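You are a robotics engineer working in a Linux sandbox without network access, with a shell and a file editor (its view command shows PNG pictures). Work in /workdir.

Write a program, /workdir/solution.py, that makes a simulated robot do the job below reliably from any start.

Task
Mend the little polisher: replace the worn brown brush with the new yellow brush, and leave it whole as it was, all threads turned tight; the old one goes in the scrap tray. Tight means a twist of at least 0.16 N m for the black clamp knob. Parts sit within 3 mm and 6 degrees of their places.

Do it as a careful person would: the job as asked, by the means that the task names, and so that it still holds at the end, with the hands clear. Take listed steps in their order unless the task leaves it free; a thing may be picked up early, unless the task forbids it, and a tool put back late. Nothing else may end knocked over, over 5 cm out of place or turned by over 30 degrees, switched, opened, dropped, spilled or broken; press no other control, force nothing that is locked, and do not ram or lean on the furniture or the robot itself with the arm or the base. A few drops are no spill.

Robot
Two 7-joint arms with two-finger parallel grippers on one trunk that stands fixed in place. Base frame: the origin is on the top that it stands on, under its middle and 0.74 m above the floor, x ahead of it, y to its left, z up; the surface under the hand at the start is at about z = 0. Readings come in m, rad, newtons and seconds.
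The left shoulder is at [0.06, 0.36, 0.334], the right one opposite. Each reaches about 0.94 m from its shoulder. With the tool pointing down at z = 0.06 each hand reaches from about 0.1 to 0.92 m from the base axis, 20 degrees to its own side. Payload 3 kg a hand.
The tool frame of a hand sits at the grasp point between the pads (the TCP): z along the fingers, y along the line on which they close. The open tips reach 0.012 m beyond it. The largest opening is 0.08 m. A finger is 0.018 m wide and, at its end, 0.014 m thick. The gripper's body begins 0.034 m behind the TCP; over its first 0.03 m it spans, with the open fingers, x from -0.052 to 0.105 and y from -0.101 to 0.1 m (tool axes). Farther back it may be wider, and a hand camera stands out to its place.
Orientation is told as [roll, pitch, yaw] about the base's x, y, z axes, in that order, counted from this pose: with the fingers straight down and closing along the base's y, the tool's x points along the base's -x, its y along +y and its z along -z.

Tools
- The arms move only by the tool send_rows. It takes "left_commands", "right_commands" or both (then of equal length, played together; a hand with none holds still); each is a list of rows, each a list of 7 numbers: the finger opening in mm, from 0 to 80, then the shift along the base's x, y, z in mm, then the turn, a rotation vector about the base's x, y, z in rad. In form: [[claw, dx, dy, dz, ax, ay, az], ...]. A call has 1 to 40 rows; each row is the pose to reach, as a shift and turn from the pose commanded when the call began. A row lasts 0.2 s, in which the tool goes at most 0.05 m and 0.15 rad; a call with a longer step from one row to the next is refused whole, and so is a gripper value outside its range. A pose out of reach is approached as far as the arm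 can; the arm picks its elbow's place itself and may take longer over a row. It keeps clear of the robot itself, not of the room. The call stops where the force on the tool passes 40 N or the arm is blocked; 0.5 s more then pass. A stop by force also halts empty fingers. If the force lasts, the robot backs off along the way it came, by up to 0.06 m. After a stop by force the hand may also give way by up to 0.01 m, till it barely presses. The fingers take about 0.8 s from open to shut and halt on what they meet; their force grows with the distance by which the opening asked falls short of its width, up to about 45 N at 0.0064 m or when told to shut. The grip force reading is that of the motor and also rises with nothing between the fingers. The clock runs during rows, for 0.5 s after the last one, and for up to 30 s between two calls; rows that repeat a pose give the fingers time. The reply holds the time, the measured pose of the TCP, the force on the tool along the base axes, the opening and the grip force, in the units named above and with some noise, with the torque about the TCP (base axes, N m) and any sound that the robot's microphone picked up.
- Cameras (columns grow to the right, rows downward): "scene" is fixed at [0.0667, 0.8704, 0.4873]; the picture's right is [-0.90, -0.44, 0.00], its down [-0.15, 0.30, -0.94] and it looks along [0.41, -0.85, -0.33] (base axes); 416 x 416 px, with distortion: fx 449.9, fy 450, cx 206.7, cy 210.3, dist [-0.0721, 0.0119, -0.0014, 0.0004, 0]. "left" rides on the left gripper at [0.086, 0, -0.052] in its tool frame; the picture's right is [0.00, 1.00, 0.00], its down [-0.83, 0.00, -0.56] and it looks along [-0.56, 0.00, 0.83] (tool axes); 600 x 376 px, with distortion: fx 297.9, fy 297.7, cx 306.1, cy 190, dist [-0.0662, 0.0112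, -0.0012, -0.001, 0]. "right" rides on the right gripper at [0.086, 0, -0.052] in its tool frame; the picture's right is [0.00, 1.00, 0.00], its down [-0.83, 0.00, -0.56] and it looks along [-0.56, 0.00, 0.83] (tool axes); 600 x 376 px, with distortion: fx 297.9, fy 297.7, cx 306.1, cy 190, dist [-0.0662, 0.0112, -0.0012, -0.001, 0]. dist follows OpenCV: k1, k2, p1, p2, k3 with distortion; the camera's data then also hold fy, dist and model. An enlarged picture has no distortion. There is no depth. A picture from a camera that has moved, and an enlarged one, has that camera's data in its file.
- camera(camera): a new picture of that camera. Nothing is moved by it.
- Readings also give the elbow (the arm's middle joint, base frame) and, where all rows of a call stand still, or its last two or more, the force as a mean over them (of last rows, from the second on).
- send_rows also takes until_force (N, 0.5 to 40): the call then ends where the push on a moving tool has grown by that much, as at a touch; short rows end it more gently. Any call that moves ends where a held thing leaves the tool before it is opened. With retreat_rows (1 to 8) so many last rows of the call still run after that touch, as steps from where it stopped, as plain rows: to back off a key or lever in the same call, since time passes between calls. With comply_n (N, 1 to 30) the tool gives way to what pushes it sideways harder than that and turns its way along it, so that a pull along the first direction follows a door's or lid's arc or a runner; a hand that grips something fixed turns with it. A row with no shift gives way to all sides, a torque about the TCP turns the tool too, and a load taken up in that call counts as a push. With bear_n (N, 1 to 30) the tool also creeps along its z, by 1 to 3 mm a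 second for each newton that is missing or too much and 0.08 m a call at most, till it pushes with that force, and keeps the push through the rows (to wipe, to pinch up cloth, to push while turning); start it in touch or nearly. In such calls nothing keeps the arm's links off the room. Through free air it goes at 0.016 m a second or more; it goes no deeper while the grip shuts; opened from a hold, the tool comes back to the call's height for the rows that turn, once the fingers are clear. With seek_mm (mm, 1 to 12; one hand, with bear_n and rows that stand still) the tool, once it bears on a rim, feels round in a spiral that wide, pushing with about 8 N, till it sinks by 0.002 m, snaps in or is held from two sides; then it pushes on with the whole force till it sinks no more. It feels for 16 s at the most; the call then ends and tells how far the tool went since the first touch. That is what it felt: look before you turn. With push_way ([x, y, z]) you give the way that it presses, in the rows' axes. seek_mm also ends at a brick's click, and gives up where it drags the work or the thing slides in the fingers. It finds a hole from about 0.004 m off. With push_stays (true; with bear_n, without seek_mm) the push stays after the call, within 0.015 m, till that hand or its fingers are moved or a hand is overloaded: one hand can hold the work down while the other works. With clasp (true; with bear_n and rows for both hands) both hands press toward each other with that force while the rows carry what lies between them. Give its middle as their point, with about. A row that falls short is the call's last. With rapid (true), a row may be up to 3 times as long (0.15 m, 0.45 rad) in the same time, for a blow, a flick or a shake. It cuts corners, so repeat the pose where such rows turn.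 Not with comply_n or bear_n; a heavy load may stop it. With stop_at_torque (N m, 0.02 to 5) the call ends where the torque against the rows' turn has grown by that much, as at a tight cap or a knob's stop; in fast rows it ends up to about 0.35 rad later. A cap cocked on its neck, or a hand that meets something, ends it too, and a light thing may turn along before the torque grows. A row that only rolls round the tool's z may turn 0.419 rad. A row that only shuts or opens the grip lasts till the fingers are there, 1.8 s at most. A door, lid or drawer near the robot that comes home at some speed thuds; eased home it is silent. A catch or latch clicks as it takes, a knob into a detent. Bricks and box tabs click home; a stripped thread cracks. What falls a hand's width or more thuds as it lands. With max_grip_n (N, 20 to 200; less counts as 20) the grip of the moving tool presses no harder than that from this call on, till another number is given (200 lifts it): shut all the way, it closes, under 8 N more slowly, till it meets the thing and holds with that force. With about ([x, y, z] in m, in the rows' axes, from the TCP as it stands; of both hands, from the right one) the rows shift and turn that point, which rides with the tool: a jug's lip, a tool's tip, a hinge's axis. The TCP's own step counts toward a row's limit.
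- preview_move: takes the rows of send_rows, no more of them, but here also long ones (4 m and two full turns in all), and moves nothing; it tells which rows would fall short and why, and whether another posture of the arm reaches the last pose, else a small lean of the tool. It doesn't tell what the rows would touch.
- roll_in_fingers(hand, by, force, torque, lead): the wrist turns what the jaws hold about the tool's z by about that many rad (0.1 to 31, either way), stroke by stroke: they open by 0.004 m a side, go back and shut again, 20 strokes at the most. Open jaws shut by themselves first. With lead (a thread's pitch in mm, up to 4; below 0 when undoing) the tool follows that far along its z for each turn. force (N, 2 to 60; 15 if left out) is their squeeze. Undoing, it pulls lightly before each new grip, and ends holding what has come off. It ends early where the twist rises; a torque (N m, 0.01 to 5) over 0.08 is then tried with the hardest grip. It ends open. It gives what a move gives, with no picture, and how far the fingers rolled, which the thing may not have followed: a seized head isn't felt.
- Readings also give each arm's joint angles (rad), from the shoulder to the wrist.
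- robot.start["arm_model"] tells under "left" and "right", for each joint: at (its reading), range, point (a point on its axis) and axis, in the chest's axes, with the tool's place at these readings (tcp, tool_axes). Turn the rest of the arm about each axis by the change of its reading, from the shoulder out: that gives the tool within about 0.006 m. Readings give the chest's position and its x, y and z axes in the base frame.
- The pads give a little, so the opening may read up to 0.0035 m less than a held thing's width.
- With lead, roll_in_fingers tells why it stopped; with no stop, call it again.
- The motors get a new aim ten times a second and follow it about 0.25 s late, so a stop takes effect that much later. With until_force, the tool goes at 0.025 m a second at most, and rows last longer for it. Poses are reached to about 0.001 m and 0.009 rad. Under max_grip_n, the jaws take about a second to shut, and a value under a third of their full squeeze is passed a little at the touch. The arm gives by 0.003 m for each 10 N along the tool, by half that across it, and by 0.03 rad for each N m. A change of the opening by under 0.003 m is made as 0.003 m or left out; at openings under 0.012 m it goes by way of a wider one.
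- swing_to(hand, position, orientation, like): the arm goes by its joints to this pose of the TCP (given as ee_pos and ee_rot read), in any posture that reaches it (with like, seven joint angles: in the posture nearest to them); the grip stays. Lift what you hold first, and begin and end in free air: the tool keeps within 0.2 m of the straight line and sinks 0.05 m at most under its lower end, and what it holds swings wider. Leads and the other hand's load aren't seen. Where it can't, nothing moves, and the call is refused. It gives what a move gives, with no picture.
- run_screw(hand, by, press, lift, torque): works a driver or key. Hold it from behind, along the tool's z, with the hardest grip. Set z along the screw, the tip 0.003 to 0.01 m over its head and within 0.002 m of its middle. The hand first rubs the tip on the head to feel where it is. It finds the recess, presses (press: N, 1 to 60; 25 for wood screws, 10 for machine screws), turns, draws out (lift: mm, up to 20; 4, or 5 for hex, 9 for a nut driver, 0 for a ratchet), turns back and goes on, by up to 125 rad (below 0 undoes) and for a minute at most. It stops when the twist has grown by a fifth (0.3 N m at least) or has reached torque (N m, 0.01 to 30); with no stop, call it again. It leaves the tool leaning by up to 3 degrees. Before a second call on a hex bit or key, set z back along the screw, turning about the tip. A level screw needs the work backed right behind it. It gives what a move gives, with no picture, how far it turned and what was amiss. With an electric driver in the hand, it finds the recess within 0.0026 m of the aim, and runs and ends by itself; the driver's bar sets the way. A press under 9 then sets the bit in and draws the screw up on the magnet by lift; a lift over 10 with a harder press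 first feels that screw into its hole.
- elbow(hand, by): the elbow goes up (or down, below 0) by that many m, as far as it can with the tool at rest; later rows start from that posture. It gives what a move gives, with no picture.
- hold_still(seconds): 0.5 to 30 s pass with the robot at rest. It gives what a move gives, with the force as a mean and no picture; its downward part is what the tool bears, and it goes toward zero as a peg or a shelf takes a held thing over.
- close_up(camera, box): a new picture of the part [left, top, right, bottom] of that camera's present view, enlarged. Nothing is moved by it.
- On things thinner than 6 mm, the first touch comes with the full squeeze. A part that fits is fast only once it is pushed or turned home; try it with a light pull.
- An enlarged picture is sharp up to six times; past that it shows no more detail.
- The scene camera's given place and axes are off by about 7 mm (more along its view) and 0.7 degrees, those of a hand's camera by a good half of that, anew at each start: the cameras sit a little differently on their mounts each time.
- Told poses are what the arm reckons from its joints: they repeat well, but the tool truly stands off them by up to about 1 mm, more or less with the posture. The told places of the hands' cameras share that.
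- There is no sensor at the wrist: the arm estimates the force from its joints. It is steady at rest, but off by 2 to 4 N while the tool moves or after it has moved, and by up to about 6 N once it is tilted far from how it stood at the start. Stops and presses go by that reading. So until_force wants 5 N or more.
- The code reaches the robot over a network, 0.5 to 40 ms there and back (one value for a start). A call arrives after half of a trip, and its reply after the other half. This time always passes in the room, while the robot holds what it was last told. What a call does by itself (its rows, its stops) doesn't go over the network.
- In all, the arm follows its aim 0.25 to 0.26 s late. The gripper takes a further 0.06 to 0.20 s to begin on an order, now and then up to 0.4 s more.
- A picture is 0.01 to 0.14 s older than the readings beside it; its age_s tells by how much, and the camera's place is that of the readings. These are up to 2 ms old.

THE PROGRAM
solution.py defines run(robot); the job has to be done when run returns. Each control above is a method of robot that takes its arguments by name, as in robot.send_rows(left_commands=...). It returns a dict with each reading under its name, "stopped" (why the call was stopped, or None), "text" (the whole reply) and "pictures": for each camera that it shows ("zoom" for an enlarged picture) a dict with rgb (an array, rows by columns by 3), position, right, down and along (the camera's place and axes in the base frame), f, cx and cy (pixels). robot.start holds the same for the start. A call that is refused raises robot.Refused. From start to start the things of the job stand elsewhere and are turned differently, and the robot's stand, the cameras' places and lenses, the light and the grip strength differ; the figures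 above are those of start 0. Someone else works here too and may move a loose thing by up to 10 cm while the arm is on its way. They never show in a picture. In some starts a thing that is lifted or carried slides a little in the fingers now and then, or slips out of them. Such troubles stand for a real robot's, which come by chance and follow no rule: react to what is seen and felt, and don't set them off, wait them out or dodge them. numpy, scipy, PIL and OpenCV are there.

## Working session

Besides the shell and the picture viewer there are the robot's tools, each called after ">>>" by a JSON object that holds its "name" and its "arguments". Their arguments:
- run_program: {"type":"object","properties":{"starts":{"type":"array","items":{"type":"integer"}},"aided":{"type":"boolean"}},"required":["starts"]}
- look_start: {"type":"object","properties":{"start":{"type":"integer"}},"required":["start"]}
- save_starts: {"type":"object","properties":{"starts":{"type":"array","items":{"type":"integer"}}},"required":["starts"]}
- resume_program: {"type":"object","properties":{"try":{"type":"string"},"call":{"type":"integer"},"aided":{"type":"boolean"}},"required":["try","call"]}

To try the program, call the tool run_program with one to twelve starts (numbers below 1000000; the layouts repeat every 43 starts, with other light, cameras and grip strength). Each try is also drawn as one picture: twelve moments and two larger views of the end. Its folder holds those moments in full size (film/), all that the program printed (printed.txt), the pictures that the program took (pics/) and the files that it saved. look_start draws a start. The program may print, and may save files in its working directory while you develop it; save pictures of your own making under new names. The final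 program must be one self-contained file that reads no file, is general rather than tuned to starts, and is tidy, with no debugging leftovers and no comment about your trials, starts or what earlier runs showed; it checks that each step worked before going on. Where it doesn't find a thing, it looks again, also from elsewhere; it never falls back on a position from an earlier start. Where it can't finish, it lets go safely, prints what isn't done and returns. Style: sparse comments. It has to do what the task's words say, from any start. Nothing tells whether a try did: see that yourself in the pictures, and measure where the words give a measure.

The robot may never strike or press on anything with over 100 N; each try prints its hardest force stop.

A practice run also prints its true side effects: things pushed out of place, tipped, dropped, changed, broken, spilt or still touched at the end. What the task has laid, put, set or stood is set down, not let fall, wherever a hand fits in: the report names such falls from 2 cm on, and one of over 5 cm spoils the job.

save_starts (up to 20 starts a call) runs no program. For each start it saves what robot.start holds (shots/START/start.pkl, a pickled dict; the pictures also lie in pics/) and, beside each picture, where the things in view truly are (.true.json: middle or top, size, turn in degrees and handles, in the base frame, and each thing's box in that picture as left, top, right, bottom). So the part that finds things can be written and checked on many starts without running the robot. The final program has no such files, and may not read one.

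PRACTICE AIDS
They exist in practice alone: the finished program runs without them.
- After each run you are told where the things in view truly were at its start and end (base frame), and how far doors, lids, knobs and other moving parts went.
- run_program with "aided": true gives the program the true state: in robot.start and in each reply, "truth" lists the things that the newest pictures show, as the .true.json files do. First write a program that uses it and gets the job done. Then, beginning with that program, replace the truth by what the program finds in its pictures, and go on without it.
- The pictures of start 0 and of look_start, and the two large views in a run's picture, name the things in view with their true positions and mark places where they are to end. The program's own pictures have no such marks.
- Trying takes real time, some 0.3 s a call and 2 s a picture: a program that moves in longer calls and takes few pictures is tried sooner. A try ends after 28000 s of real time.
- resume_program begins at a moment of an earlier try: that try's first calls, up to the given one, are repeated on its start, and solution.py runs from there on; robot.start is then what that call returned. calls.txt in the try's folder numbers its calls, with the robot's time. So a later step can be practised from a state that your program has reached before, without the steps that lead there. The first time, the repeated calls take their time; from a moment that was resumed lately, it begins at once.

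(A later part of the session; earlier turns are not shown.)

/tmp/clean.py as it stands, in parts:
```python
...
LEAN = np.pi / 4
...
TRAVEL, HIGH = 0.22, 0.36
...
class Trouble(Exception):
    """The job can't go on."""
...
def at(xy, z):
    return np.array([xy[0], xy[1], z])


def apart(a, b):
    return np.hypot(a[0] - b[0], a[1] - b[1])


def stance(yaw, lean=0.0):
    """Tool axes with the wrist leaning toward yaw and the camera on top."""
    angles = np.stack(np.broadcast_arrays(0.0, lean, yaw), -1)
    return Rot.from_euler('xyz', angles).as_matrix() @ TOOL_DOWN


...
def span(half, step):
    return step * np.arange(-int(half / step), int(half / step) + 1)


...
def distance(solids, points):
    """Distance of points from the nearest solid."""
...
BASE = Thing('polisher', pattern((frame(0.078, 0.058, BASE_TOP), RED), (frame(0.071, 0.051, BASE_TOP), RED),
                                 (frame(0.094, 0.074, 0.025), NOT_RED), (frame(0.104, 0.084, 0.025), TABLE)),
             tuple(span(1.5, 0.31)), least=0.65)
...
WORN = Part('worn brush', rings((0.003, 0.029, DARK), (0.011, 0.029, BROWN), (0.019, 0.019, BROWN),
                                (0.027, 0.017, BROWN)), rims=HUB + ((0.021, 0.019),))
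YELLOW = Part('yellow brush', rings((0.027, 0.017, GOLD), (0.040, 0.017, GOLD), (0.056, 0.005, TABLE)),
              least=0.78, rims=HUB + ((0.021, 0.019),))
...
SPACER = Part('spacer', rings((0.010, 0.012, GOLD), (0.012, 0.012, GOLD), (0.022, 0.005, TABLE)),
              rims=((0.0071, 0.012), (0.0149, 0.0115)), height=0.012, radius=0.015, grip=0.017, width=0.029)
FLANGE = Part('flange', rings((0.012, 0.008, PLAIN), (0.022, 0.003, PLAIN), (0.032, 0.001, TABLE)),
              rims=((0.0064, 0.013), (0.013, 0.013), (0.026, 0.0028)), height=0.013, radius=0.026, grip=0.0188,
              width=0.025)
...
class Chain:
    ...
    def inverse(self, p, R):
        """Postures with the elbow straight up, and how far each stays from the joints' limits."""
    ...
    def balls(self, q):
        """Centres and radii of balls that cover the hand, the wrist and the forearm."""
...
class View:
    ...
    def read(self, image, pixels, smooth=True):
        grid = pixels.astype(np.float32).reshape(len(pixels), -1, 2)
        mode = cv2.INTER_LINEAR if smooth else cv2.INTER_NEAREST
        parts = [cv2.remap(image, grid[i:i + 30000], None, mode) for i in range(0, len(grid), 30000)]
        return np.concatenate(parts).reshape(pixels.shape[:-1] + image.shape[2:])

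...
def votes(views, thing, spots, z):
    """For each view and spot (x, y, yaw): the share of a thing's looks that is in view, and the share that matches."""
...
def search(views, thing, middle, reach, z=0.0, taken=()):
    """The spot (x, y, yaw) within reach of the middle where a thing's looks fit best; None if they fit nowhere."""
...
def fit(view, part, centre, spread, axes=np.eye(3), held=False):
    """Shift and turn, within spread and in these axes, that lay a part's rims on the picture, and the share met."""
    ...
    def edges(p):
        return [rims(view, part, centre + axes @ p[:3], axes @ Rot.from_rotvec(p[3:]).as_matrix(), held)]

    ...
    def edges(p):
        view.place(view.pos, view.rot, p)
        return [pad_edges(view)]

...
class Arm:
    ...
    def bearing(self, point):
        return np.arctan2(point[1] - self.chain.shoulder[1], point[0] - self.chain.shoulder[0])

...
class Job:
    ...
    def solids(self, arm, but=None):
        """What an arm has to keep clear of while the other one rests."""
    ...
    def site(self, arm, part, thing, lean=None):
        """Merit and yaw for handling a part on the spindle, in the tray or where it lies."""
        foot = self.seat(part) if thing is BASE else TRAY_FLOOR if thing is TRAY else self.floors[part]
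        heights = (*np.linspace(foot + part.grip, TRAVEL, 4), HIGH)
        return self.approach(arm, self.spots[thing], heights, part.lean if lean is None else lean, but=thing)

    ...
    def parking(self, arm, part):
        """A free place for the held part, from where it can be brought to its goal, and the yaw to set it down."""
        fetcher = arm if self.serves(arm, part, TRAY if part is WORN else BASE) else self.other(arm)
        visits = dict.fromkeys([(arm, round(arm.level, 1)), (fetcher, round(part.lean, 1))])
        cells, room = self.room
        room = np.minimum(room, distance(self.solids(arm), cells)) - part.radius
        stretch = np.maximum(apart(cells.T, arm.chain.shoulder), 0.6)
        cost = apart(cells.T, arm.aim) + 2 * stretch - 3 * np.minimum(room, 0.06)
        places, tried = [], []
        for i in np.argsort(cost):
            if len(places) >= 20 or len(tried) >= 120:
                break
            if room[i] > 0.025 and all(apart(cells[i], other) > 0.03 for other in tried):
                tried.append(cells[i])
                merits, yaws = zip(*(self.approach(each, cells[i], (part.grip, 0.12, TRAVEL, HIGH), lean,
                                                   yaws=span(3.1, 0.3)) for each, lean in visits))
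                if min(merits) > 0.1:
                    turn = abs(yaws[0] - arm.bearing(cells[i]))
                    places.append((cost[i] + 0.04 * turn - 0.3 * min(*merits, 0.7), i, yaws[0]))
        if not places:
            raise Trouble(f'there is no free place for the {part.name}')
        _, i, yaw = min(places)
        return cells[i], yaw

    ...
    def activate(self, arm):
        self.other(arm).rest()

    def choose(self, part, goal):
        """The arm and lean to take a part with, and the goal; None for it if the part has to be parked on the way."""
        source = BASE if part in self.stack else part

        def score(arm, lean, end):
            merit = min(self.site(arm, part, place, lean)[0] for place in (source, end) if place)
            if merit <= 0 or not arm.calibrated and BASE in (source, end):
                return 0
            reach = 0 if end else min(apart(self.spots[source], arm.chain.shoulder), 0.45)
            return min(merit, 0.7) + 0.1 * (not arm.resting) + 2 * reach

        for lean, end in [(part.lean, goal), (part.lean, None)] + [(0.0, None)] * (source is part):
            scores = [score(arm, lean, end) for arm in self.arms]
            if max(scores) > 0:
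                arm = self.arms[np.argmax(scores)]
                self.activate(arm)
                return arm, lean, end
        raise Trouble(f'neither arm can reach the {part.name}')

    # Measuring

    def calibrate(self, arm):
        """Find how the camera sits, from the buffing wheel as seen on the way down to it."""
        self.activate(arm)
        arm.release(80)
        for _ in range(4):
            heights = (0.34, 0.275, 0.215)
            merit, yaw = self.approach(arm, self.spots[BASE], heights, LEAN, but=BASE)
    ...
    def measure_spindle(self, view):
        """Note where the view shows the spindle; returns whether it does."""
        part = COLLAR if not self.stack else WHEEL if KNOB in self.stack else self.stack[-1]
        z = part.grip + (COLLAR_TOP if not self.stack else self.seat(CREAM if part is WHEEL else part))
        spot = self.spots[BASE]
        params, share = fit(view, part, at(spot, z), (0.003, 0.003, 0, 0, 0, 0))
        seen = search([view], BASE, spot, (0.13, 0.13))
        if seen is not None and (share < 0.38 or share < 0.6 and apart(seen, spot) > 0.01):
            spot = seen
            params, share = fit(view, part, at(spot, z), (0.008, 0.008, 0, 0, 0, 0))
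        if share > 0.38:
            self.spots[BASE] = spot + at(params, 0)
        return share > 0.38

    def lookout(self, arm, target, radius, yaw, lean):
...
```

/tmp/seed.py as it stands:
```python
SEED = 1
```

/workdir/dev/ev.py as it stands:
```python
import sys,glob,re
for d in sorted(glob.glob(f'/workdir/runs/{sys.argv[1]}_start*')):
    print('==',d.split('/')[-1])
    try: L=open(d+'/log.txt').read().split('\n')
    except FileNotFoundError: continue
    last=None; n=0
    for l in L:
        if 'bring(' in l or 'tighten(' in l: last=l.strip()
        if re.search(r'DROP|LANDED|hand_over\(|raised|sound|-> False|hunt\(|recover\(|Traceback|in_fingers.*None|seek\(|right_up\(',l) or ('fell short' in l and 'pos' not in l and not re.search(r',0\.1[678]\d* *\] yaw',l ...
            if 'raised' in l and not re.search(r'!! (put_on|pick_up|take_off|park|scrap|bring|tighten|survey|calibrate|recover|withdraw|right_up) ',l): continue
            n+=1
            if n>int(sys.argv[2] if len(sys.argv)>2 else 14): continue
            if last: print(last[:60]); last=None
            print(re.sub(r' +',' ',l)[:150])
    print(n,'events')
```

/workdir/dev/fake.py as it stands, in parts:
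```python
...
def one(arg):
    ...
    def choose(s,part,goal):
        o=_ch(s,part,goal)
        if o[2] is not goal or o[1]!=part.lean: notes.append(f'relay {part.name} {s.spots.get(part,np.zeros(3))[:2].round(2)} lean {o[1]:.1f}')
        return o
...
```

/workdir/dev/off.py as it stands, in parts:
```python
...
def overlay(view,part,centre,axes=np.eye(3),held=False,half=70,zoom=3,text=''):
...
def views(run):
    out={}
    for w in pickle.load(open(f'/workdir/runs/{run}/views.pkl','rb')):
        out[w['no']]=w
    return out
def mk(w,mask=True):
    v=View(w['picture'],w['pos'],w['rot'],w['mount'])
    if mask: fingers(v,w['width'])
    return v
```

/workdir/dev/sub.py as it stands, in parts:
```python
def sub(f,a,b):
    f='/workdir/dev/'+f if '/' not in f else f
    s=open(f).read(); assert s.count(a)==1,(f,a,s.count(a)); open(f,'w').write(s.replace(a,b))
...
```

```bash
cd /workdir && cat /tmp/fake12.txt | cut -c1-260; python3 dev/ev.py 024 40 | cut -c1-200; cat dev/drop.py dev/x3.py dev/restore.py
```

```text
2 1 FAIL neither arm can reach the black brush {'polisher': [0.25, -0.07], 'black brush': [0.12, -0.17]} |  0
10 1 ok | relay flange [ 0.47 -0.11] lean 0.0 1
13 1 ok | relay spacer [0.21 0.03] lean 0.0 1
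14 1 ok | relay spacer [0.39 0.01] lean 0.0 1
17 1 ok | relay spacer [0.2  0.03] lean 0.0 1
22 1 FAIL neither arm can reach the spacer {'polisher': [0.22, -0.2], 'spacer': [0.04, -0.11]} |  0
24 1 ok | relay spacer [0.14 0.11] lean 0.0 1
37 1 ok | relay spacer [ 0.23 -0.08] lean 0.0 1
9 2 FAIL neither arm can reach the spacer {'polisher': [0.33, -0.02], 'spacer': [0.11, 0.01]} |  0
10 2 FAIL neither arm can reach the knob {'polisher': [0.32, -0.2], 'knob': [0.09, -0.13]} |  0
14 2 FAIL neither arm can reach the knob {'polisher': [0.3, -0.09], 'knob': [0.11, -0.02]} |  0
19 2 FAIL neither arm can reach the spacer {'polisher': [0.27, -0.07], 'spacer': [0.41, -0.1]} |  0
26 2 ok | relay spacer [0.19 0.03] lean 0.0 1
34 2 ok | relay spacer [0.32 0.14] lean 0.0 1
37 2 FAIL neither arm can reach the knob {'polisher': [0.21, -0.22], 'knob': [0.1, -0.14]} |  0
42 2 FAIL neither arm can reach the yellow brush {'polisher': [0.22, -0.08], 'yellow brush': [0.07, -0.14]} |  0
{'rows': 82862, 'rest': 262, 'ok': 78, 'FAIL': 8, 'swing': 114}
== 024_start101
298.7 #172 bring(spacer,None)
 310.8 #176 measure_spindle(view23) -> False spot=[ 0.3317, 0.001 ,-1.463 ] err_mm=[-0.3 -0. ] cpu 0.1
 310.8 #176 hunt(right,polisher,[ 0.3317, 0.001 ,-1.463 ])
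344.0 #192 bring(worn brush,scrap tray)
 349.1 #194 measure_spindle(view27) -> False spot=[ 0.3323, 0.0008,-1.4684] err_mm=[ 0.3 -0.2] cpu 0.2
 349.1 #194 hunt(right,polisher,[ 0.3323, 0.0008,-1.4684])
388.9 #213 bring(yellow brush,polisher)
 422.9 #231 find(spacer,(view36),[0.1022,0.0995,0. ],(0.1200,0.1200)) -> False spot=[0.1022,0.0995,0. ] err_mm=[ 1.2 -0.5] cpu 0.0
439.3 #238 bring(spacer,polisher)
 471.2 #256 measure_spindle(view41) -> False spot=[ 0.3318, 0.0009,-1.4572] err_mm=[-0.2 -0.1] cpu 0.1
 471.2 #256 hunt(right,polisher,[ 0.3318, 0.0009,-1.4572])
 474.1 #258 find(polisher,(view42),[0.4318,0.0009,0.38 ],(0.3500,0.3500)) -> False spot=[ 0.3318, 0.0009,-1.4572] err_mm=[-0.2 -0.1] cpu 0.1
 476.8 #260 find(polisher,(view43),[0.4043,0.1873,0.38 ],(0.3500,0.3500)) -> False spot=[ 0.3318, 0.0009,-1.4572] err_mm=[-0.2 -0.1] cpu 0.1
541.3 #296 bring(buffing wheel,polisher)
 557.8 #307 [send_rows right pos=[ 0.2742,-0.3002, 0.1664] F=[-0.2, 1.3, 0.9] w=0.0211 stop=stopped in row 5 (right hand): the held thing left the too
 557.8 #307 !! put_on raised Slip <<run_path>.Arm object at 0x7f71bec6e0d0> line 557
 557.8 #307 recover(buffing wheel,right,[ 0.2742,-0.3002, 0.1664])
608.4 #346 bring(knob,polisher)
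 626.1 #358 measure_spindle(view70) -> False spot=[ 0.3316, 0.0012,-1.49 ] err_mm=[-0.4 0.2] cpu 0.2
 626.1 #358 hunt(right,polisher,[ 0.3316, 0.0012,-1.49 ])
 633.1 #361 find(polisher,(view71),[0.4316,0.0012,0.38 ],(0.3500,0.3500)) -> False spot=[ 0.3316, 0.0012,-1.49 ] err_mm=[-0.4 0.2] cpu 0.2
 635.9 #363 find(polisher,(view72),[0.404 ,0.1876,0.38 ],(0.3500,0.3500)) -> False spot=[ 0.3316, 0.0012,-1.49 ] err_mm=[-0.4 0.2] cpu 0.1
16 events
== 024_start110
312.2 #177 bring(spacer,None)
 333.8 #186 [swing_to left pos=[ 0.3116,-0.1153, 0.3594] F=[ 1.1,-0.3,-0.2] w=0.0288 stop=refused: it found no way there; nothing moved]
 336.7 #187 [fell short left at [ 0.2726,-0.1251, 0.3605] yaw -2.76 wanted [ 0.075,-0.125, 0.36 ] rot 2.16 q [ 1.208, 0.012, 0.201, 2.061,-0.791, 1.36
 336.7 #187 vault(left,[ 0.075,-0.125, 0.057],-0.6000,0.7854) -> fell short cpu 0.0
 343.3 #190 !! park raised Again line 609
485.4 #262 bring(black brush,polisher)
 492.4 #265 find(worn brush,(view39),[0.2575,0.1358,0. ],(0.1200,0.1200)) -> False spot=[0.2575,0.1358,0. ] err_mm=[-0.5 -0.2] cpu 0.0
5 events


_DROP = {'left': 0, 'rng': np.random.default_rng(SEED)}
_follow3 = Arm.follow


def _follow4(self, points, rots, settle=0, **options):
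    high = np.flatnonzero((points[:, 2] > 0.06) & (points[:, 2] < 0.3))
    if self.held and _DROP['left'] > 0 and len(points) > 8 and len(high) > 3 and not options and _DROP.get('armed'):
        _DROP['left'] -= 1
        k = int(_DROP['rng'].choice(high[:-2]))
        name = self.held.name
        if k > 1:
            _follow3(self, points[:k - 1], rots[:k - 1])
        k0 = max(k - 1, 0)
        p, R = points[k0:k + 3], rots[k0:k + 3]
        op = np.full(len(p), self.opening); op[1:] = self.opening + 14
        rows = np.c_[op, 1000 * (p - self.aim), Rot.from_matrix(R @ self.aim_rot.T).as_rotvec()].tolist()
        self.held = None
        self.call('send_rows', **{f'{self.name}_commands': rows})
        self.aim, self.aim_rot, self.opening = self.pos, self.rot, op[-1]
        _log(f'DROP {name} from {_fmt(points[k])}')
        _DROP['armed'] = False
        raise Slip(self)
    return _follow3(self, points, rots, settle, **options)


Arm.follow = _follow4
_pick, _take, _rec = Job.pick_up, Job.take_off, Job.recover


def _pick2(self, arm, part, lean):
    out = _pick(self, arm, part, lean)
    _DROP['armed'] = out
    return out


def _take2(self, arm, part):
    _take(self, arm, part)
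    _DROP['armed'] = True


def _rec2(self, part, arm, lost):
    try:
        _rec(self, part, arm, lost)
    finally:
        t = _TRUTH.get(_NAMES[part.name])
        _log(f'LANDED {part.name} {t["centre"]} tilt {t["tilt"]}')


Job.pick_up, Job.take_off, Job.recover = _pick2, _take2, _rec2


def _run(robot):
    job = restore(robot, 6, '018_start6', [], {BASE: (0.224, -0.098, -1.55), TRAY: (0.26, 0.135, 1.57), LEAFLET: (0.424, -0.19, -0.17),
        YELLOW: (0.226, -0.398, 0), SPACER: (0.4, 0.2, 0), BLACK: (0.299, 0.324, 0), CREAM: (0.099, 0.098, 0), FLANGE: (0.4, 0.099, 0),
        KNOB: (0.374, 0, 0), WORN: (0.259, 0.138, 0)}, ('right',))
    for part, n in ((YELLOW, 1), (SPACER, 3), (BLACK, 2), (CREAM, 2), (FLANGE, 3), (KNOB, 3)):
        _DROP['left'] = n
        try:
            job.bring(part, BASE)
        except Trouble as e:
            print('TROUBLE', e)
            job.withdraw()
    job.withdraw()


def restore(robot, start, run_name, stack, spots, resting):
    import pickle
    first = pickle.load(open(f'/workdir/shots/{start}/start.pkl', 'rb'))
    V = pickle.load(open(f'/workdir/runs/{run_name}/views.pkl', 'rb'))
    now = dict(robot.start)
    robot.start = dict(first)
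    job = Job(robot)
    job.arms[0].state.update({k: v for k, v in now.items() if k != 'arm_model'})
    for arm in job.arms:
        arm.mount = [w for w in V if w['arm'] == arm.name][-1]['mount']
        arm.calibrated, arm.resting = True, arm.name in resting
        arm.aim, arm.aim_rot, arm.opening = arm.pos, arm.rot, 1000 * arm.width
    job.stack = stack
    for thing, spot in spots.items():
        job.spots[thing] = np.array(spot, float)
        if isinstance(thing, Part):
            job.floors[thing] = TRAY_FLOOR if thing is WORN else 0.0
    vs = [View(w['picture'], w['pos'], w['rot'], w['mount']) for w in V if w['no'] in (2, 4, 5, 6)]
    cells = lattice(np.arange(0, 0.7, 0.005), np.arange(-0.8, 0.8, 0.005), [0.0]).reshape(140, -1, 3)
    free = np.any([v.read(v.colours, v.pixels(cells), smooth=False) >> TABLE & 1 for v in vs], 0)
    job.room = cells[::5, ::5].reshape(-1, 3), 0.005 * ndimage.distance_transform_edt(np.pad(free, 1))[1:-1:5, 1:-1:5].ravel()
    return job


def tell(name):
    t = _TRUTH[_NAMES[name]]
    print(name, t['centre'], 'tilt', t['tilt'], 'yaw', t['yaw'])
    return np.array(t['centre']), np.radians(t['yaw'])
```

```bash
cd /workdir && cat > /tmp/why.py <<'E'
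import sys; sys.path.insert(0,'/workdir/dev')
import fake
from fake import *
_CH=fake.CH
def CH2(s,part,goal):
    try: return _CH(s,part,goal)
    except Trouble:
        print('spots',{k.name:v[:2].round(2).tolist() for k,v in s.spots.items()})
        for arm in s.arms:
            for lean in (part.lean,0.0,0.4):
                xy=s.spots[part]; turns=span(2.4,0.15); yaws=arm.bearing(xy)+turns
                hs=(*np.linspace(part.grip,TRAVEL,4),HIGH)
                P=np.tile([at(xy,z) for z in hs],(len(turns),1)); R=stance(np.repeat(yaws,len(hs)),lean)
                q,sl=arm.chain.inverse(P,R); c,r=arm.chain.balls(q); d=(distance(s.solids(arm,part),c)-r)
                room=d.min(1).reshape(len(turns),-1); sl=sl.reshape(len(turns),-1)
                m=np.minimum(sl/0.4,room/0.03).min(1); b=m.argmax()
                print(' ',arm.name,round(lean,1),'turn',turns[b].round(2),'m',m[b].round(2),'slack',sl[b].round(2),'room',room[b].round(3),'ball',d.argmin(1).reshape(len(turns),-1)[b])
        raise
fake.CH=CH2
print(one((int(sys.argv[1]),int(sys.argv[2])))[2][:60])
E
for a in "2 1" "22 1" "9 2" "10 2" "14 2" "19 2" "37 2" "42 2"; do echo $a; done | OMP_NUM_THREADS=1 xargs -P2 -L1 sh -c 'python3 /tmp/why.py $0 $1 > /tmp/why_$0.txt 2>&1'; for n in 2 22 9 10 14 19 37 42; do echo == $n; cut -c1-200 /tmp/why_$n.txt | tail -7; done
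```

```text
== 2
  left 0.8 turn 1.2 m -0.16 slack [0.51 0.53 0.54 0.53 0.48] room [-0.005 -0.005 -0.005 -0.005 -0.005] ball [11 11  2  2  2]
  left 0.0 turn 1.95 m -0.3 slack [0.13 0.13 0.13 0.13 0.13] room [-0.009 -0.009 -0.007 -0.004 -0.007] ball [20 20 20 19 19]
  left 0.4 turn 1.65 m 0.32 slack [0.63 0.65 0.66 0.65 0.59] room [0.01  0.013 0.013 0.013 0.013] ball [21  2  2  2  2]
  right 0.8 turn 0.15 m -0.0 slack [0.25 0.21 0.21 0.25 0.48] room [-0.    -0.     0.026  0.048  0.046] ball [ 3  3  2 18 18]
  right 0.0 turn -2.4 m -2.5 slack [-1. -1. -1. -1. -1.] room [-0.006  0.013  0.013  0.024  0.062] ball [12 20 20 20 20]
  right 0.4 turn -2.4 m -2.5 slack [-1. -1. -1. -1. -1.] room [0.015 0.013 0.013 0.013 0.017] ball [ 1 20 20 20 20]
FAIL neither arm can reach the black brush {'polisher': [0.2
== 22
  left 0.8 turn 1.5 m -0.61 slack [0.65 0.68 0.69 0.69 0.64] room [-0.018 -0.008  0.021  0.027  0.036] ball [17 10 20 19 19]
  left 0.0 turn 0.9 m -2.02 slack [0.58 0.53 0.53 0.56 0.67] room [-0.061 -0.06  -0.06  -0.06  -0.06 ] ball [19 18 18 18 18]
  left 0.4 turn 1.05 m -1.31 slack [0.67 0.69 0.69 0.68 0.61] room [-0.039 -0.03  -0.027 -0.024 -0.017] ball [20 20 19 19 19]
  right 0.8 turn -1.65 m -0.51 slack [0.21 0.09 0.03 0.04 0.24] room [-0.015 -0.015  0.02   0.026  0.033] ball [10 10 20 19 10]
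  right 0.0 turn -2.4 m -2.5 slack [-1. -1. -1. -1. -1.] room [-0.047 -0.016 -0.03  -0.045 -0.027] ball [12 12 12 12 12]
  right 0.4 turn -0.6 m -0.56 slack [0.17 0.1  0.1  0.16 0.42] room [-0.017 -0.017 -0.017 -0.017 -0.017] ball [11 11 11 11 11]
FAIL neither arm can reach the spacer {'polisher': [0.22, -0
== 9
  left 0.8 turn 2.4 m -0.14 slack [0.31 0.21 0.12 0.05 0.12] room [-0.004 -0.004  0.014  0.028  0.043] ball [ 1  1  1 20 12]
  left 0.0 turn 0.9 m -0.3 slack [0.24 0.18 0.17 0.22 0.45] room [-0.009 -0.006  0.006  0.006  0.006] ball [ 5  4 12 12 12]
  left 0.4 turn 0.6 m -0.06 slack [0.46 0.42 0.42 0.46 0.67] room [-0.002 -0.002  0.015  0.031  0.031] ball [ 0  0  0 12 12]
  right 0.8 turn -0.6 m -0.14 slack [0.67 0.68 0.69 0.68 0.61] room [-0.004 -0.     0.015  0.041  0.041] ball [12  1  1 12 12]
  right 0.0 turn -1.95 m -0.28 slack [0.13 0.13 0.13 0.13 0.13] room [-0.008 -0.005  0.005  0.005  0.005] ball [ 4  4 12 12 12]
  right 0.4 turn -0.3 m -0.27 slack [0.53 0.49 0.49 0.54 0.68] room [-0.008 -0.008  0.013  0.016  0.019] ball [ 1  1  1 18 18]
FAIL neither arm can reach the spacer {'polisher': [0.33, -0
== 10
  left 0.0 turn 1.5 m -0.93 slack [0.58 0.58 0.58 0.58 0.58] room [-0.027 -0.028 -0.027 -0.026 -0.022] ball [19 19 19 19 19]
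  left 0.0 turn 1.5 m -0.93 slack [0.58 0.58 0.58 0.58 0.58] room [-0.027 -0.028 -0.027 -0.026 -0.022] ball [19 19 19 19 19]
  left 0.4 turn 1.05 m -0.08 slack [0.64 0.66 0.66 0.65 0.58] room [-0.003  0.     0.005  0.012  0.019] ball [20 20 20 20 19]
  right 0.0 turn -2.4 m -2.5 slack [-1. -1. -1. -1. -1.] room [-0.038  0.004  0.014  0.008  0.013] ball [12  2 19 12 12]
  right 0.0 turn -2.4 m -2.5 slack [-1. -1. -1. -1. -1.] room [-0.038  0.004  0.014  0.008  0.013] ball [12  2 19 12 12]
  right 0.4 turn -0.15 m 0.16 slack [0.12 0.06 0.07 0.14 0.4 ] room [0.008 0.022 0.022 0.022 0.022] ball [15 11 11 11 11]
FAIL neither arm can reach the knob {'polisher': [0.32, -0.2
== 14
  left 0.0 turn 1.95 m -0.2 slack [0.13 0.13 0.13 0.13 0.13] room [-0.006 -0.003  0.014  0.014  0.014] ball [15  8 18 18 18]
  left 0.0 turn 1.95 m -0.2 slack [0.13 0.13 0.13 0.13 0.13] room [-0.006 -0.003  0.014  0.014  0.014] ball [15  8 18 18 18]
  left 0.4 turn 0.15 m -0.19 slack [0.56 0.53 0.53 0.58 0.66] room [-0.006 -0.006  0.01   0.013  0.015] ball [ 0  0 19 19 18]
  right 0.0 turn -1.05 m -0.2 slack [0.22 0.16 0.15 0.19 0.43] room [-0.006  0.     0.     0.     0.   ] ball [15 12 12 12 12]
  right 0.0 turn -1.05 m -0.2 slack [0.22 0.16 0.15 0.19 0.43] room [-0.006  0.     0.     0.     0.   ] ball [15 12 12 12 12]
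  right 0.4 turn -0.6 m 0.04 slack [0.44 0.39 0.39 0.44 0.65] room [0.001 0.002 0.017 0.035 0.035] ball [ 8  8  1 10 10]
FAIL neither arm can reach the knob {'polisher': [0.3, -0.09
== 19
  left 0.8 turn -0.9 m -0.25 slack [0.37 0.39 0.4  0.39 0.32] room [-0.007 -0.007 -0.     0.06   0.102] ball [ 2  2  2  0 22]
  left 0.0 turn -1.35 m -0.48 slack [0.59 0.61 0.61 0.6  0.52] room [-0.014  0.004  0.02   0.065  0.154] ball [18  2  2  0 21]
  left 0.4 turn 1.35 m 0.31 slack [0.54 0.56 0.56 0.55 0.49] room [0.009 0.022 0.061 0.075 0.165] ball [ 1 12  1  1 23]
  right 0.8 turn -2.4 m -0.24 slack [0.51 0.42 0.35 0.3  0.33] room [-0.007 -0.002  0.004  0.06   0.093] ball [ 2  2  2  0 20]
  right 0.0 turn -1.95 m -0.19 slack [0.13 0.13 0.13 0.13 0.13] room [-0.006  0.003  0.019  0.065  0.149] ball [18  2  2  0 21]
  right 0.4 turn -0.3 m 0.3 slack [0.68 0.7  0.69 0.68 0.6 ] room [0.009 0.018 0.06  0.078 0.171] ball [13 12 12  1 22]
FAIL neither arm can reach the spacer {'polisher': [0.27, -0
== 37
  left 0.0 turn 1.95 m -0.65 slack [0.13 0.13 0.13 0.13 0.13] room [-0.018 -0.019 -0.019 -0.019 -0.017] ball [20 19 19 19 19]
  left 0.0 turn 1.95 m -0.65 slack [0.13 0.13 0.13 0.13 0.13] room [-0.018 -0.019 -0.019 -0.019 -0.017] ball [20 19 19 19 19]
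  left 0.4 turn 1.65 m -0.25 slack [0.67 0.69 0.66 0.68 0.64] room [-0.008 -0.008  0.01   0.016  0.026] ball [ 3  3 19 19 19]
  right 0.0 turn -2.4 m -2.5 slack [-1. -1. -1. -1. -1.] room [-0.017  0.01   0.015  0.021  0.03 ] ball [12  2 19 19 12]
  right 0.0 turn -2.4 m -2.5 slack [-1. -1. -1. -1. -1.] room [-0.017  0.01   0.015  0.021  0.03 ] ball [12  2 19 19 12]
  right 0.4 turn 0.0 m 0.13 slack [0.11 0.05 0.06 0.13 0.39] room [0.008 0.018 0.027 0.037 0.037] ball [ 2  2  2 11 11]
FAIL neither arm can reach the knob {'polisher': [0.21, -0.2
== 42
  left 0.8 turn 0.9 m -0.13 slack [0.51 0.53 0.53 0.52 0.46] room [-0.004 -0.004  0.008  0.008  0.008] ball [11 11 17 17 17]
  left 0.0 turn 0.75 m -1.48 slack [0.69 0.65 0.65 0.69 0.63] room [-0.042 -0.044 -0.044 -0.044 -0.042] ball [19 19 19 19 19]
  left 0.4 turn 1.05 m -0.55 slack [0.63 0.64 0.64 0.63 0.56] room [-0.017 -0.015 -0.011 -0.006  0.005] ball [20 20 20 20 19]
  right 0.8 turn 1.35 m -0.07 slack [0.15 0.07 0.03 0.06 0.28] room [-0.002  0.003  0.003  0.003  0.003] ball [3 3 3 3 3]
  right 0.0 turn -2.4 m -2.5 slack [-1. -1. -1. -1. -1.] room [ 0.02   0.002 -0.016 -0.011  0.009] ball [12 12 12 12 12]
  right 0.4 turn 0.0 m 0.03 slack [0.05 0.01 0.03 0.09 0.37] room [0.006 0.006 0.006 0.006 0.006] ball [17 17 17 17 17]
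FAIL neither arm can reach the yellow brush {'polisher': [0.
```

```bash
cd /workdir && cat dev/off.py | head -40; grep -n "view23\|view27\|view41\|view70\|view42\|view43" runs/024_start101/log.txt | cut -c1-200
```

```text
import pickle,sys,time,json,glob
for f in ('a_head','b_kin','c_see'): exec(open(f'/workdir/dev/{f}.py').read())
np.set_printoptions(precision=2,suppress=True,linewidth=200)
NOM=np.r_[0.086,0,-0.052,Rot.from_matrix(np.array([[0,1,0],[-0.827,0,-0.562],[-0.562,0,0.827]]).T).as_rotvec()]
def dm(m): return np.r_[(m[:3]-NOM[:3])@Rot.from_rotvec(NOM[3:]).as_matrix()*1000, np.degrees((Rot.from_rotvec(m[3:]).inv()*Rot.from_rotvec(NOM[3:])).as_rotvec())]
def fingers(view,w):
    for sd in (-1,1):
        view.hide(lattice([-0.011,0.011],sd*(w/2+np.array([0,0.016])),[-0.008,0.012]))
        view.hide(np.r_[lattice([-0.011,0.011],sd*(w/2+np.array([0.006,0.018])),[-0.006]),lattice([-0.013,0.013],sd*(w/2+np.array([0.012,0.04])),[-0.035])])
def overlay(view,part,centre,axes=np.eye(3),held=False,half=70,zoom=3,text=''):
    _,P,T,op=rims(view,part,centre,axes,held); px=view.pixels(P); mk,n,sh=view.marks(P,T,1.0)
    c=view.pixels(centre).round().astype(int); 
    im=np.pad(view.picture['rgb'],((200,200),(200,200),(0,0)))[max(c[1]+200-half,0):,max(c[0]+200-half,0):][:2*half,:2*half]
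    im=np.pad(im,((0,2*half-im.shape[0]),(0,2*half-im.shape[1]),(0,0)))
    im=cv2.resize((255*(im/255)**0.7).astype(np.uint8),None,fx=zoom,fy=zoom,interpolation=cv2.INTER_CUBIC)[:,:,::-1].copy()
    ok=sh&(np.abs(((px-mk)*n).sum(1))<0.6)
    for p,o,k in zip(px,op&view.shows(px),ok):
        if o: cv2.circle(im,tuple(((p-c+half+0.5)*zoom).astype(int)),1,(0,255,0) if k else (0,0,255),-1)
    for i,t in enumerate(text.split('\n')): cv2.putText(im,t,(2,14+15*i),0,0.45,(0,255,255),1)
    return im
def sheet(ims,cols,path='/tmp/m.png'):
    ims=list(ims)
    while len(ims)%cols: ims.append(ims[0]*0)
    cv2.imwrite(path,np.vstack([np.hstack(ims[i:i+cols]) for i in range(0,len(ims),cols)]))
PARTS={p.name:p for p in (WORN,YELLOW,BLACK,CREAM,SPACER,FLANGE,KNOB)}
def views(run):
    out={}
    for w in pickle.load(open(f'/workdir/runs/{run}/views.pkl','rb')):
        out[w['no']]=w
    return out
def mk(w,mask=True):
    v=View(w['picture'],w['pos'],w['rot'],w['mount'])
    if mask: fingers(v,w['width'])
    return v
126: 310.8 #176     fit(view23,spacer,[0.3317,0.001 ,0.092 ],(0.0030,0.0030,0,0,0,0)) -> ([ 0.0008,-0.0002, 0.    , 0.    , 0.    , 0.    ],0.3646) cpu 0.0
127: 310.8 #176     fit(view23,spacer,[0.3323,0.0004,0.092 ],(0.0080,0.0080,0,0,0,0)) -> ([0.0002,0.0004,0.    ,0.    ,0.    ,0.    ],0.3646) cpu 0.0
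128: 310.8 #176    measure_spindle(view23) -> False spot=[ 0.3317, 0.001 ,-1.463 ] err_mm=[-0.3 -0. ] cpu 0.1
153: 349.1 #194     fit(view27,worn brush,[0.3323,0.0008,0.0798],(0.0030,0.0030,0,0,0,0)) -> ([ 0.0001,-0.0004, 0.    , 0.    , 0.    , 0.    ],0.3594) cpu 0.1
154: 349.1 #194     fit(view27,worn brush,[0.3318,0.0007,0.0798],(0.0080,0.0080,0,0,0,0)) -> ([-0.0059, 0.0032, 0.    , 0.    , 0.    , 0.    ],0.3125) cpu 0.1
155: 349.1 #194    measure_spindle(view27) -> False spot=[ 0.3323, 0.0008,-1.4684] err_mm=[ 0.3 -0.2] cpu 0.2
216: 471.2 #256    lookout -> view41
217: 471.2 #256     fit(view41,yellow brush,[0.3318,0.0009,0.0798],(0.0030,0.0030,0,0,0,0)) -> ([-0.0007, 0.0002, 0.    , 0.    , 0.    , 0.    ],0.3438) cpu 0.0
218: 471.2 #256     fit(view41,yellow brush,[0.3315,0.002 ,0.0798],(0.0080,0.0080,0,0,0,0)) -> ([-0.0003,-0.001 , 0.    , 0.    , 0.    , 0.    ],0.3281) cpu 0.1
219: 471.2 #256    measure_spindle(view41) -> False spot=[ 0.3318, 0.0009,-1.4572] err_mm=[-0.2 -0.1] cpu 0.1
222: 474.1 #258     find(polisher,(view42),[0.4318,0.0009,0.38  ],(0.3500,0.3500)) -> False spot=[ 0.3318, 0.0009,-1.4572] err_mm=[-0.2 -0.1] cpu 0.1
224: 476.8 #260     find(polisher,(view43),[0.4043,0.1873,0.38  ],(0.3500,0.3500)) -> False spot=[ 0.3318, 0.0009,-1.4572] err_mm=[-0.2 -0.1] cpu 0.1
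337: 626.1 #358    lookout -> view70
338: 626.1 #358     fit(view70,flange,[0.3316,0.0012,0.1638],(0.0030,0.0030,0,0,0,0)) -> ([ 0.0001,-0.    , 0.    , 0.    , 0.    , 0.    ],0.5278) cpu 0.0
339: 626.1 #358     fit(view70,flange,[ 0.3135,-0.0172, 0.1638],(0.0080,0.0080,0,0,0,0)) -> ([0.0025,0.0029,0.    ,0.    ,0.    ,0.    ],0.1944) cpu 0.1
340: 626.1 #358    measure_spindle(view70) -> False spot=[ 0.3316, 0.0012,-1.49  ] err_mm=[-0.4  0.2] cpu 0.2
```

```bash
cd /workdir && cat > /tmp/a.py <<'E'
exec(open('/workdir/dev/off.py').read())
V=views('024_start101')
ims=[]
for no,part,c in ((23,SPACER,(0.3325,0.0008,0.092)),(27,WORN,(0.3324,0.0004,0.0798)),(41,YELLOW,(0.3311,0.0011,0.0798)),(70,FLANGE,(0.3317,0.0012,0.1638))):
    ims.append(overlay(mk(V[no]),part,np.array(c),half=50,zoom=3,text=str(no)))
a=np.hstack(ims)
b=np.hstack([V[n]['picture']['rgb'][:,:,::-1] for n in (42,70)])
c=np.hstack([V[n]['picture']['rgb'][:,:,::-1] for n in (43,23)])
cv2.imwrite('/tmp/m.png',np.vstack([a,b,c]))
for no in (42,43,70):
    v=mk(V[no]); print(no,np.ravel(votes([v],BASE,np.array([[0.332,0.001,-1.466]]),0.0)))
E
python3 /tmp/a.py
```

```text
42 [0.76 0.54]
43 [0.66 0.56]
70 [0.89 0.57]
```

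View /tmp/m.png

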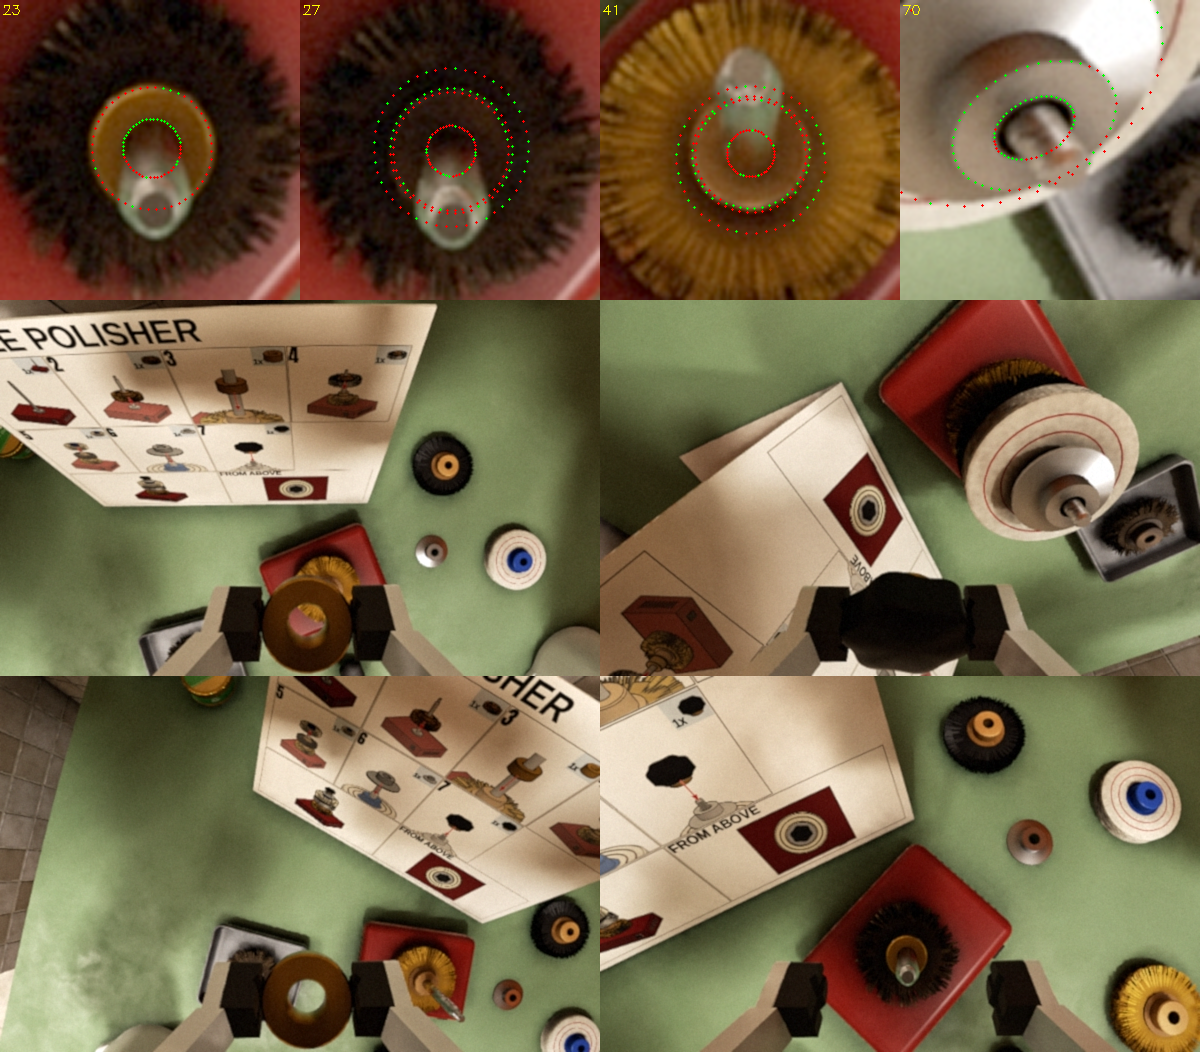

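```bash
cd /workdir && python3 - <<'E'
import re,glob,collections,numpy as np
D=collections.defaultdict(list)
for f in sorted(glob.glob('runs/02*/log.txt')+glob.glob('runs/01[6-9]*/log.txt')):
    L=open(f).read().split('\n')
    for l in L:
        m=re.search(r'fit\(view\d+,([a-z ]+),\[.*\],\(0.0030,0.0030,0,0,0,0\)\) -> \(\[([^\]]*)\],([\d.]+)\)',l)
        if m:
            p=np.array([float(x) for x in m[2].split(',')]); D[m[1]].append((float(m[3]),np.hypot(p[0],p[1])*1000))
for k,v in D.items():
    v=np.array(v); print(k,len(v),'share pct',np.percentile(v[:,0],[0,5,25,50]).round(2),'shift mm',np.percentile(v[:,1],[50,90,100]).round(1))
E
```

```text
wheel 77 share pct [0.08 0.1  0.17 0.25] shift mm [1.1 4.  4.6]
flange 39 share pct [0.51 0.53 0.61 0.72] shift mm [0.4 0.7 2.1]
buffing wheel 40 share pct [0.5  0.51 0.57 0.64] shift mm [0.3 0.7 1.3]
black brush 39 share pct [0.42 0.49 0.56 0.59] shift mm [0.4 0.7 1.5]
spacer 40 share pct [0.36 0.47 0.56 0.61] shift mm [0.5 1.1 1.5]
worn brush 22 share pct [0.36 0.4  0.49 0.52] shift mm [0.5 0.9 1.1]
collar 19 share pct [0.54 0.55 0.58 0.61] shift mm [0.7 1.2 2.4]
yellow brush 29 share pct [0.34 0.43 0.52 0.55] shift mm [0.3 1.  4.3]
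```

```bash
cd /workdir && grep -c "fit(view[0-9]*,wheel,.*(0.0030" runs/02*/log.txt runs/01[6-9]*/log.txt | grep -v ":0"; grep "fit(view[0-9]*,wheel,.*(0.0030" runs/024*/log.txt runs/023*/log.txt | cut -c1-220 | head
```

```text
runs/021_start101/log.txt:1
runs/021_start102/log.txt:2
runs/021_start103/log.txt:2
runs/021_start104/log.txt:2
runs/021_start105/log.txt:2
runs/021_start107/log.txt:1
runs/021_start3/log.txt:2
runs/021_start9/log.txt:2
runs/022_start101/log.txt:1
runs/023_start101/log.txt:1
runs/023_start107/log.txt:1
runs/023_start108/log.txt:1
runs/023_start109/log.txt:1
runs/023_start110/log.txt:1
runs/023_start112/log.txt:1
runs/024_start101/log.txt:1
runs/024_start110/log.txt:1
runs/016_start20/log.txt:3
runs/016_start3/log.txt:1
runs/016_start37/log.txt:1
runs/016_start6/log.txt:46
runs/018_start37/log.txt:1
runs/018_start42/log.txt:1
runs/018_start6/log.txt:1
runs/024_start101/log.txt:  69.5 #47      fit(view15,wheel,[0.3312,0.0012,0.116 ],(0.0030,0.0030,0,0,0,0)) -> ([ 0.0001,-0.0002, 0.    , 0.    , 0.    , 0.    ],1.0000) cpu 0.0
runs/024_start110/log.txt:  68.5 #47      fit(view15,wheel,[ 0.312 ,-0.1157, 0.116 ],(0.0030,0.0030,0,0,0,0)) -> ([ 0.0001,-0.    , 0.    , 0.    , 0.    , 0.    ],1.0000) cpu 0.0
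runs/023_start101/log.txt:  71.2 #43      fit(view15,wheel,[0.3313,0.0012,0.116 ],(0.0030,0.0030,0,0,0,0)) -> ([ 0.0007,-0.0005, 0.    , 0.    , 0.    , 0.    ],1.0000) cpu 0.0
runs/023_start107/log.txt:  63.3 #42      fit(view15,wheel,[ 0.1757,-0.0783, 0.116 ],(0.0030,0.0030,0,0,0,0)) -> ([0.0002,0.0002,0.    ,0.    ,0.    ,0.    ],0.9767) cpu 0.0
runs/023_start108/log.txt:  65.5 #43      fit(view15,wheel,[ 0.2223,-0.2033, 0.116 ],(0.0030,0.0030,0,0,0,0)) -> ([-0.    , 0.0001, 0.    , 0.    , 0.    , 0.    ],0.9024) cpu 0.0
runs/023_start109/log.txt:  63.3 #42      fit(view15,wheel,[ 0.2617,-0.2275, 0.116 ],(0.0030,0.0030,0,0,0,0)) -> ([-0.,-0., 0., 0., 0., 0.],0.9767) cpu 0.0
runs/023_start110/log.txt:  65.5 #42      fit(view15,wheel,[ 0.3123,-0.1157, 0.116 ],(0.0030,0.0030,0,0,0,0)) -> ([-0.0001, 0.    , 0.    , 0.    , 0.    , 0.    ],1.0000) cpu 0.0
runs/023_start112/log.txt:  63.5 #41      fit(view15,wheel,[ 0.3189,-0.0426, 0.116 ],(0.0030,0.0030,0,0,0,0)) -> ([-0.0001,-0.0001, 0.    , 0.    , 0.    , 0.    ],0.9565) cpu 0.0
```

```bash
cd /workdir && cat dev/sub.py && python3 - <<'E'
exec(open('/workdir/dev/sub.py').read())
p='/workdir/dev/e_job.py'
s=open(p).read()
a=s.index("    def choose(self, part, goal):"); b=s.index("    # Measuring")
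s=s[:a]+'''    def choose(self, part, goal):
        """The arm and lean to take a part with, and the goal; None for it if the part has to be parked on the way."""
        source = BASE if part in self.stack else part

        def score(arm, lean, end, least):
            merit = min(self.site(arm, part, place, lean)[0] for place in (source, end) if place)
            if merit <= least or not arm.calibrated and BASE in (source, end):
                return 0
            reach = 0 if end or least else min(apart(self.spots[source], arm.chain.shoulder), 0.45)
            return min(merit - least, 0.7) + 0.1 * (not arm.resting) + 2 * reach

        ways = [([part.lean], goal, 0), ([part.lean], None, 0)]
        ways += [([0.0, LEAN / 2, LEAN], None, least) for least in (0, -0.2) if source is part]
        for leans, end, least in ways:
            scores = {(arm, lean): score(arm, lean, end, least) for arm in self.arms for lean in leans}
            arm, lean = max(scores, key=scores.get)
            if scores[arm, lean] > 0:
                self.activate(arm)
                return arm, lean, end
        raise Trouble(f'neither arm can reach the {part.name}')

'''+s[b:]
old=s[s.index("        seen = search([view], BASE, spot, (0.13, 0.13))\n        if seen is not None and (share"):s.index("        if share > 0.38:\n            self.spots[BASE] = spot")]
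s=s.replace(old,'''        seen = search([view], BASE, spot, (0.13, 0.13))
        if seen is not None and share < 0.6:
            # A fit that bears out the known place needs fewer edges.
            share += 0.1 * (apart(seen, spot) < 0.015 and np.linalg.norm(params) < 0.0015)
            shift, better = fit(view, part, at(seen, z), (0.008, 0.008, 0, 0, 0, 0))
            if better > share:
                spot, params, share = seen, shift, better
''')
s=s.replace('''        cost = apart(cells.T, arm.aim) + 2 * stretch - 3 * np.minimum(room, 0.06)
''','''        from_mast = np.minimum(apart(cells.T, (0, 0)), 0.25)
        cost = apart(cells.T, arm.aim) + 2 * (stretch - from_mast) - 3 * np.minimum(room, 0.06)
''')
open(p,'w').write(s)
E
dev/build.sh; cp solution.py /tmp/clean.py; (OMP_NUM_THREADS=1 nohup python3 dev/fake.py "[0,1,2]" > /tmp/fake12.txt 2>&1 &) ; sleep 2; echo "SEED = 2" > /tmp/seed.py; dev/build.sh dev/debug.py dev/restore.py /tmp/seed.py dev/drop.py dev/x3.py; sed -i 's/YELLOW: (0.226, -0.398, 0)/YELLOW: (0.196, -0.321, 0)/' dev/x3.py solution.py
```

```text
def sub(f,a,b):
    f='/workdir/dev/'+f if '/' not in f else f
    s=open(f).read(); assert s.count(a)==1,(f,a,s.count(a)); open(f,'w').write(s.replace(a,b))
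def between(f,a,b,new):
    f='/workdir/dev/'+f
    s=open(f).read(); assert s.count(a)==1,(f,a,s.count(a)); i=s.index(a); j=s.index(b,i+1) if b else len(s); open(f,'w').write(s[:i]+new+s[j:])
```

>>> {"name": "resume_program", "arguments": {"try": "018_start6", "call": 193, "aided": true}}

```text
start 6: the program ran to its end; ended at 1387 s after 651 calls; force stops 0; side effects: sp flange was dropped, not set down; sp spacer was dropped, not set down; sp mud was dropped, not set down; sp soft was dropped, not set down; picture: runs/025_start6/film.png
truly, at the start (base frame, m): little polisher middle [0.224, -0.098, 0.085], turned -89.0 degrees; new yellow brush middle [0.196, -0.321, 0.015], turned 80.0 degrees; black shine brush middle [0.224, -0.098, 0.102], turned -89.0 degrees; cream buffing wheel middle [0.224, -0.098, 0.131], turned -89.0 degrees; steel flange middle [0.224, -0.098, 0.152], turned -89.0 degrees; black clamp knob middle [0.224, -0.098, 0.169], turned -89.0 degrees; worn brown brush middle [0.224, -0.098, 0.061], turned -89.0 degrees; scrap tray top [0.26, 0.135, 0.004], turned -90.0 degrees; polisher leaflet middle [0.519, -0.207, 0.133], turned -100.0 degrees
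truly, at the end (base frame, m): little polisher middle [0.218, -0.09, 0.085], turned -90.0 degrees; new yellow brush middle [0.218, -0.089, 0.061], turned 29.0 degrees; black shine brush middle [0.288, 0.073, 0.037], turned -43.0 degrees; cream buffing wheel middle [0.218, -0.09, 0.102], turned -109.0 degrees; steel flange middle [0.372, 0.027, 0.007], turned -74.0 degrees; black clamp knob middle [0.218, -0.09, 0.169], turned 61.0 degrees; worn brown brush middle [0.259, 0.138, 0.019], turned -161.0 degrees; scrap tray top [0.26, 0.135, 0.004], turned -90.0 degrees
TROUBLE can't find the black brush
TROUBLE the flange can't be brought to its place
TROUBLE the knob can't be brought to its place
calls 651 pics 134 time 1387.2 cpu 27
```

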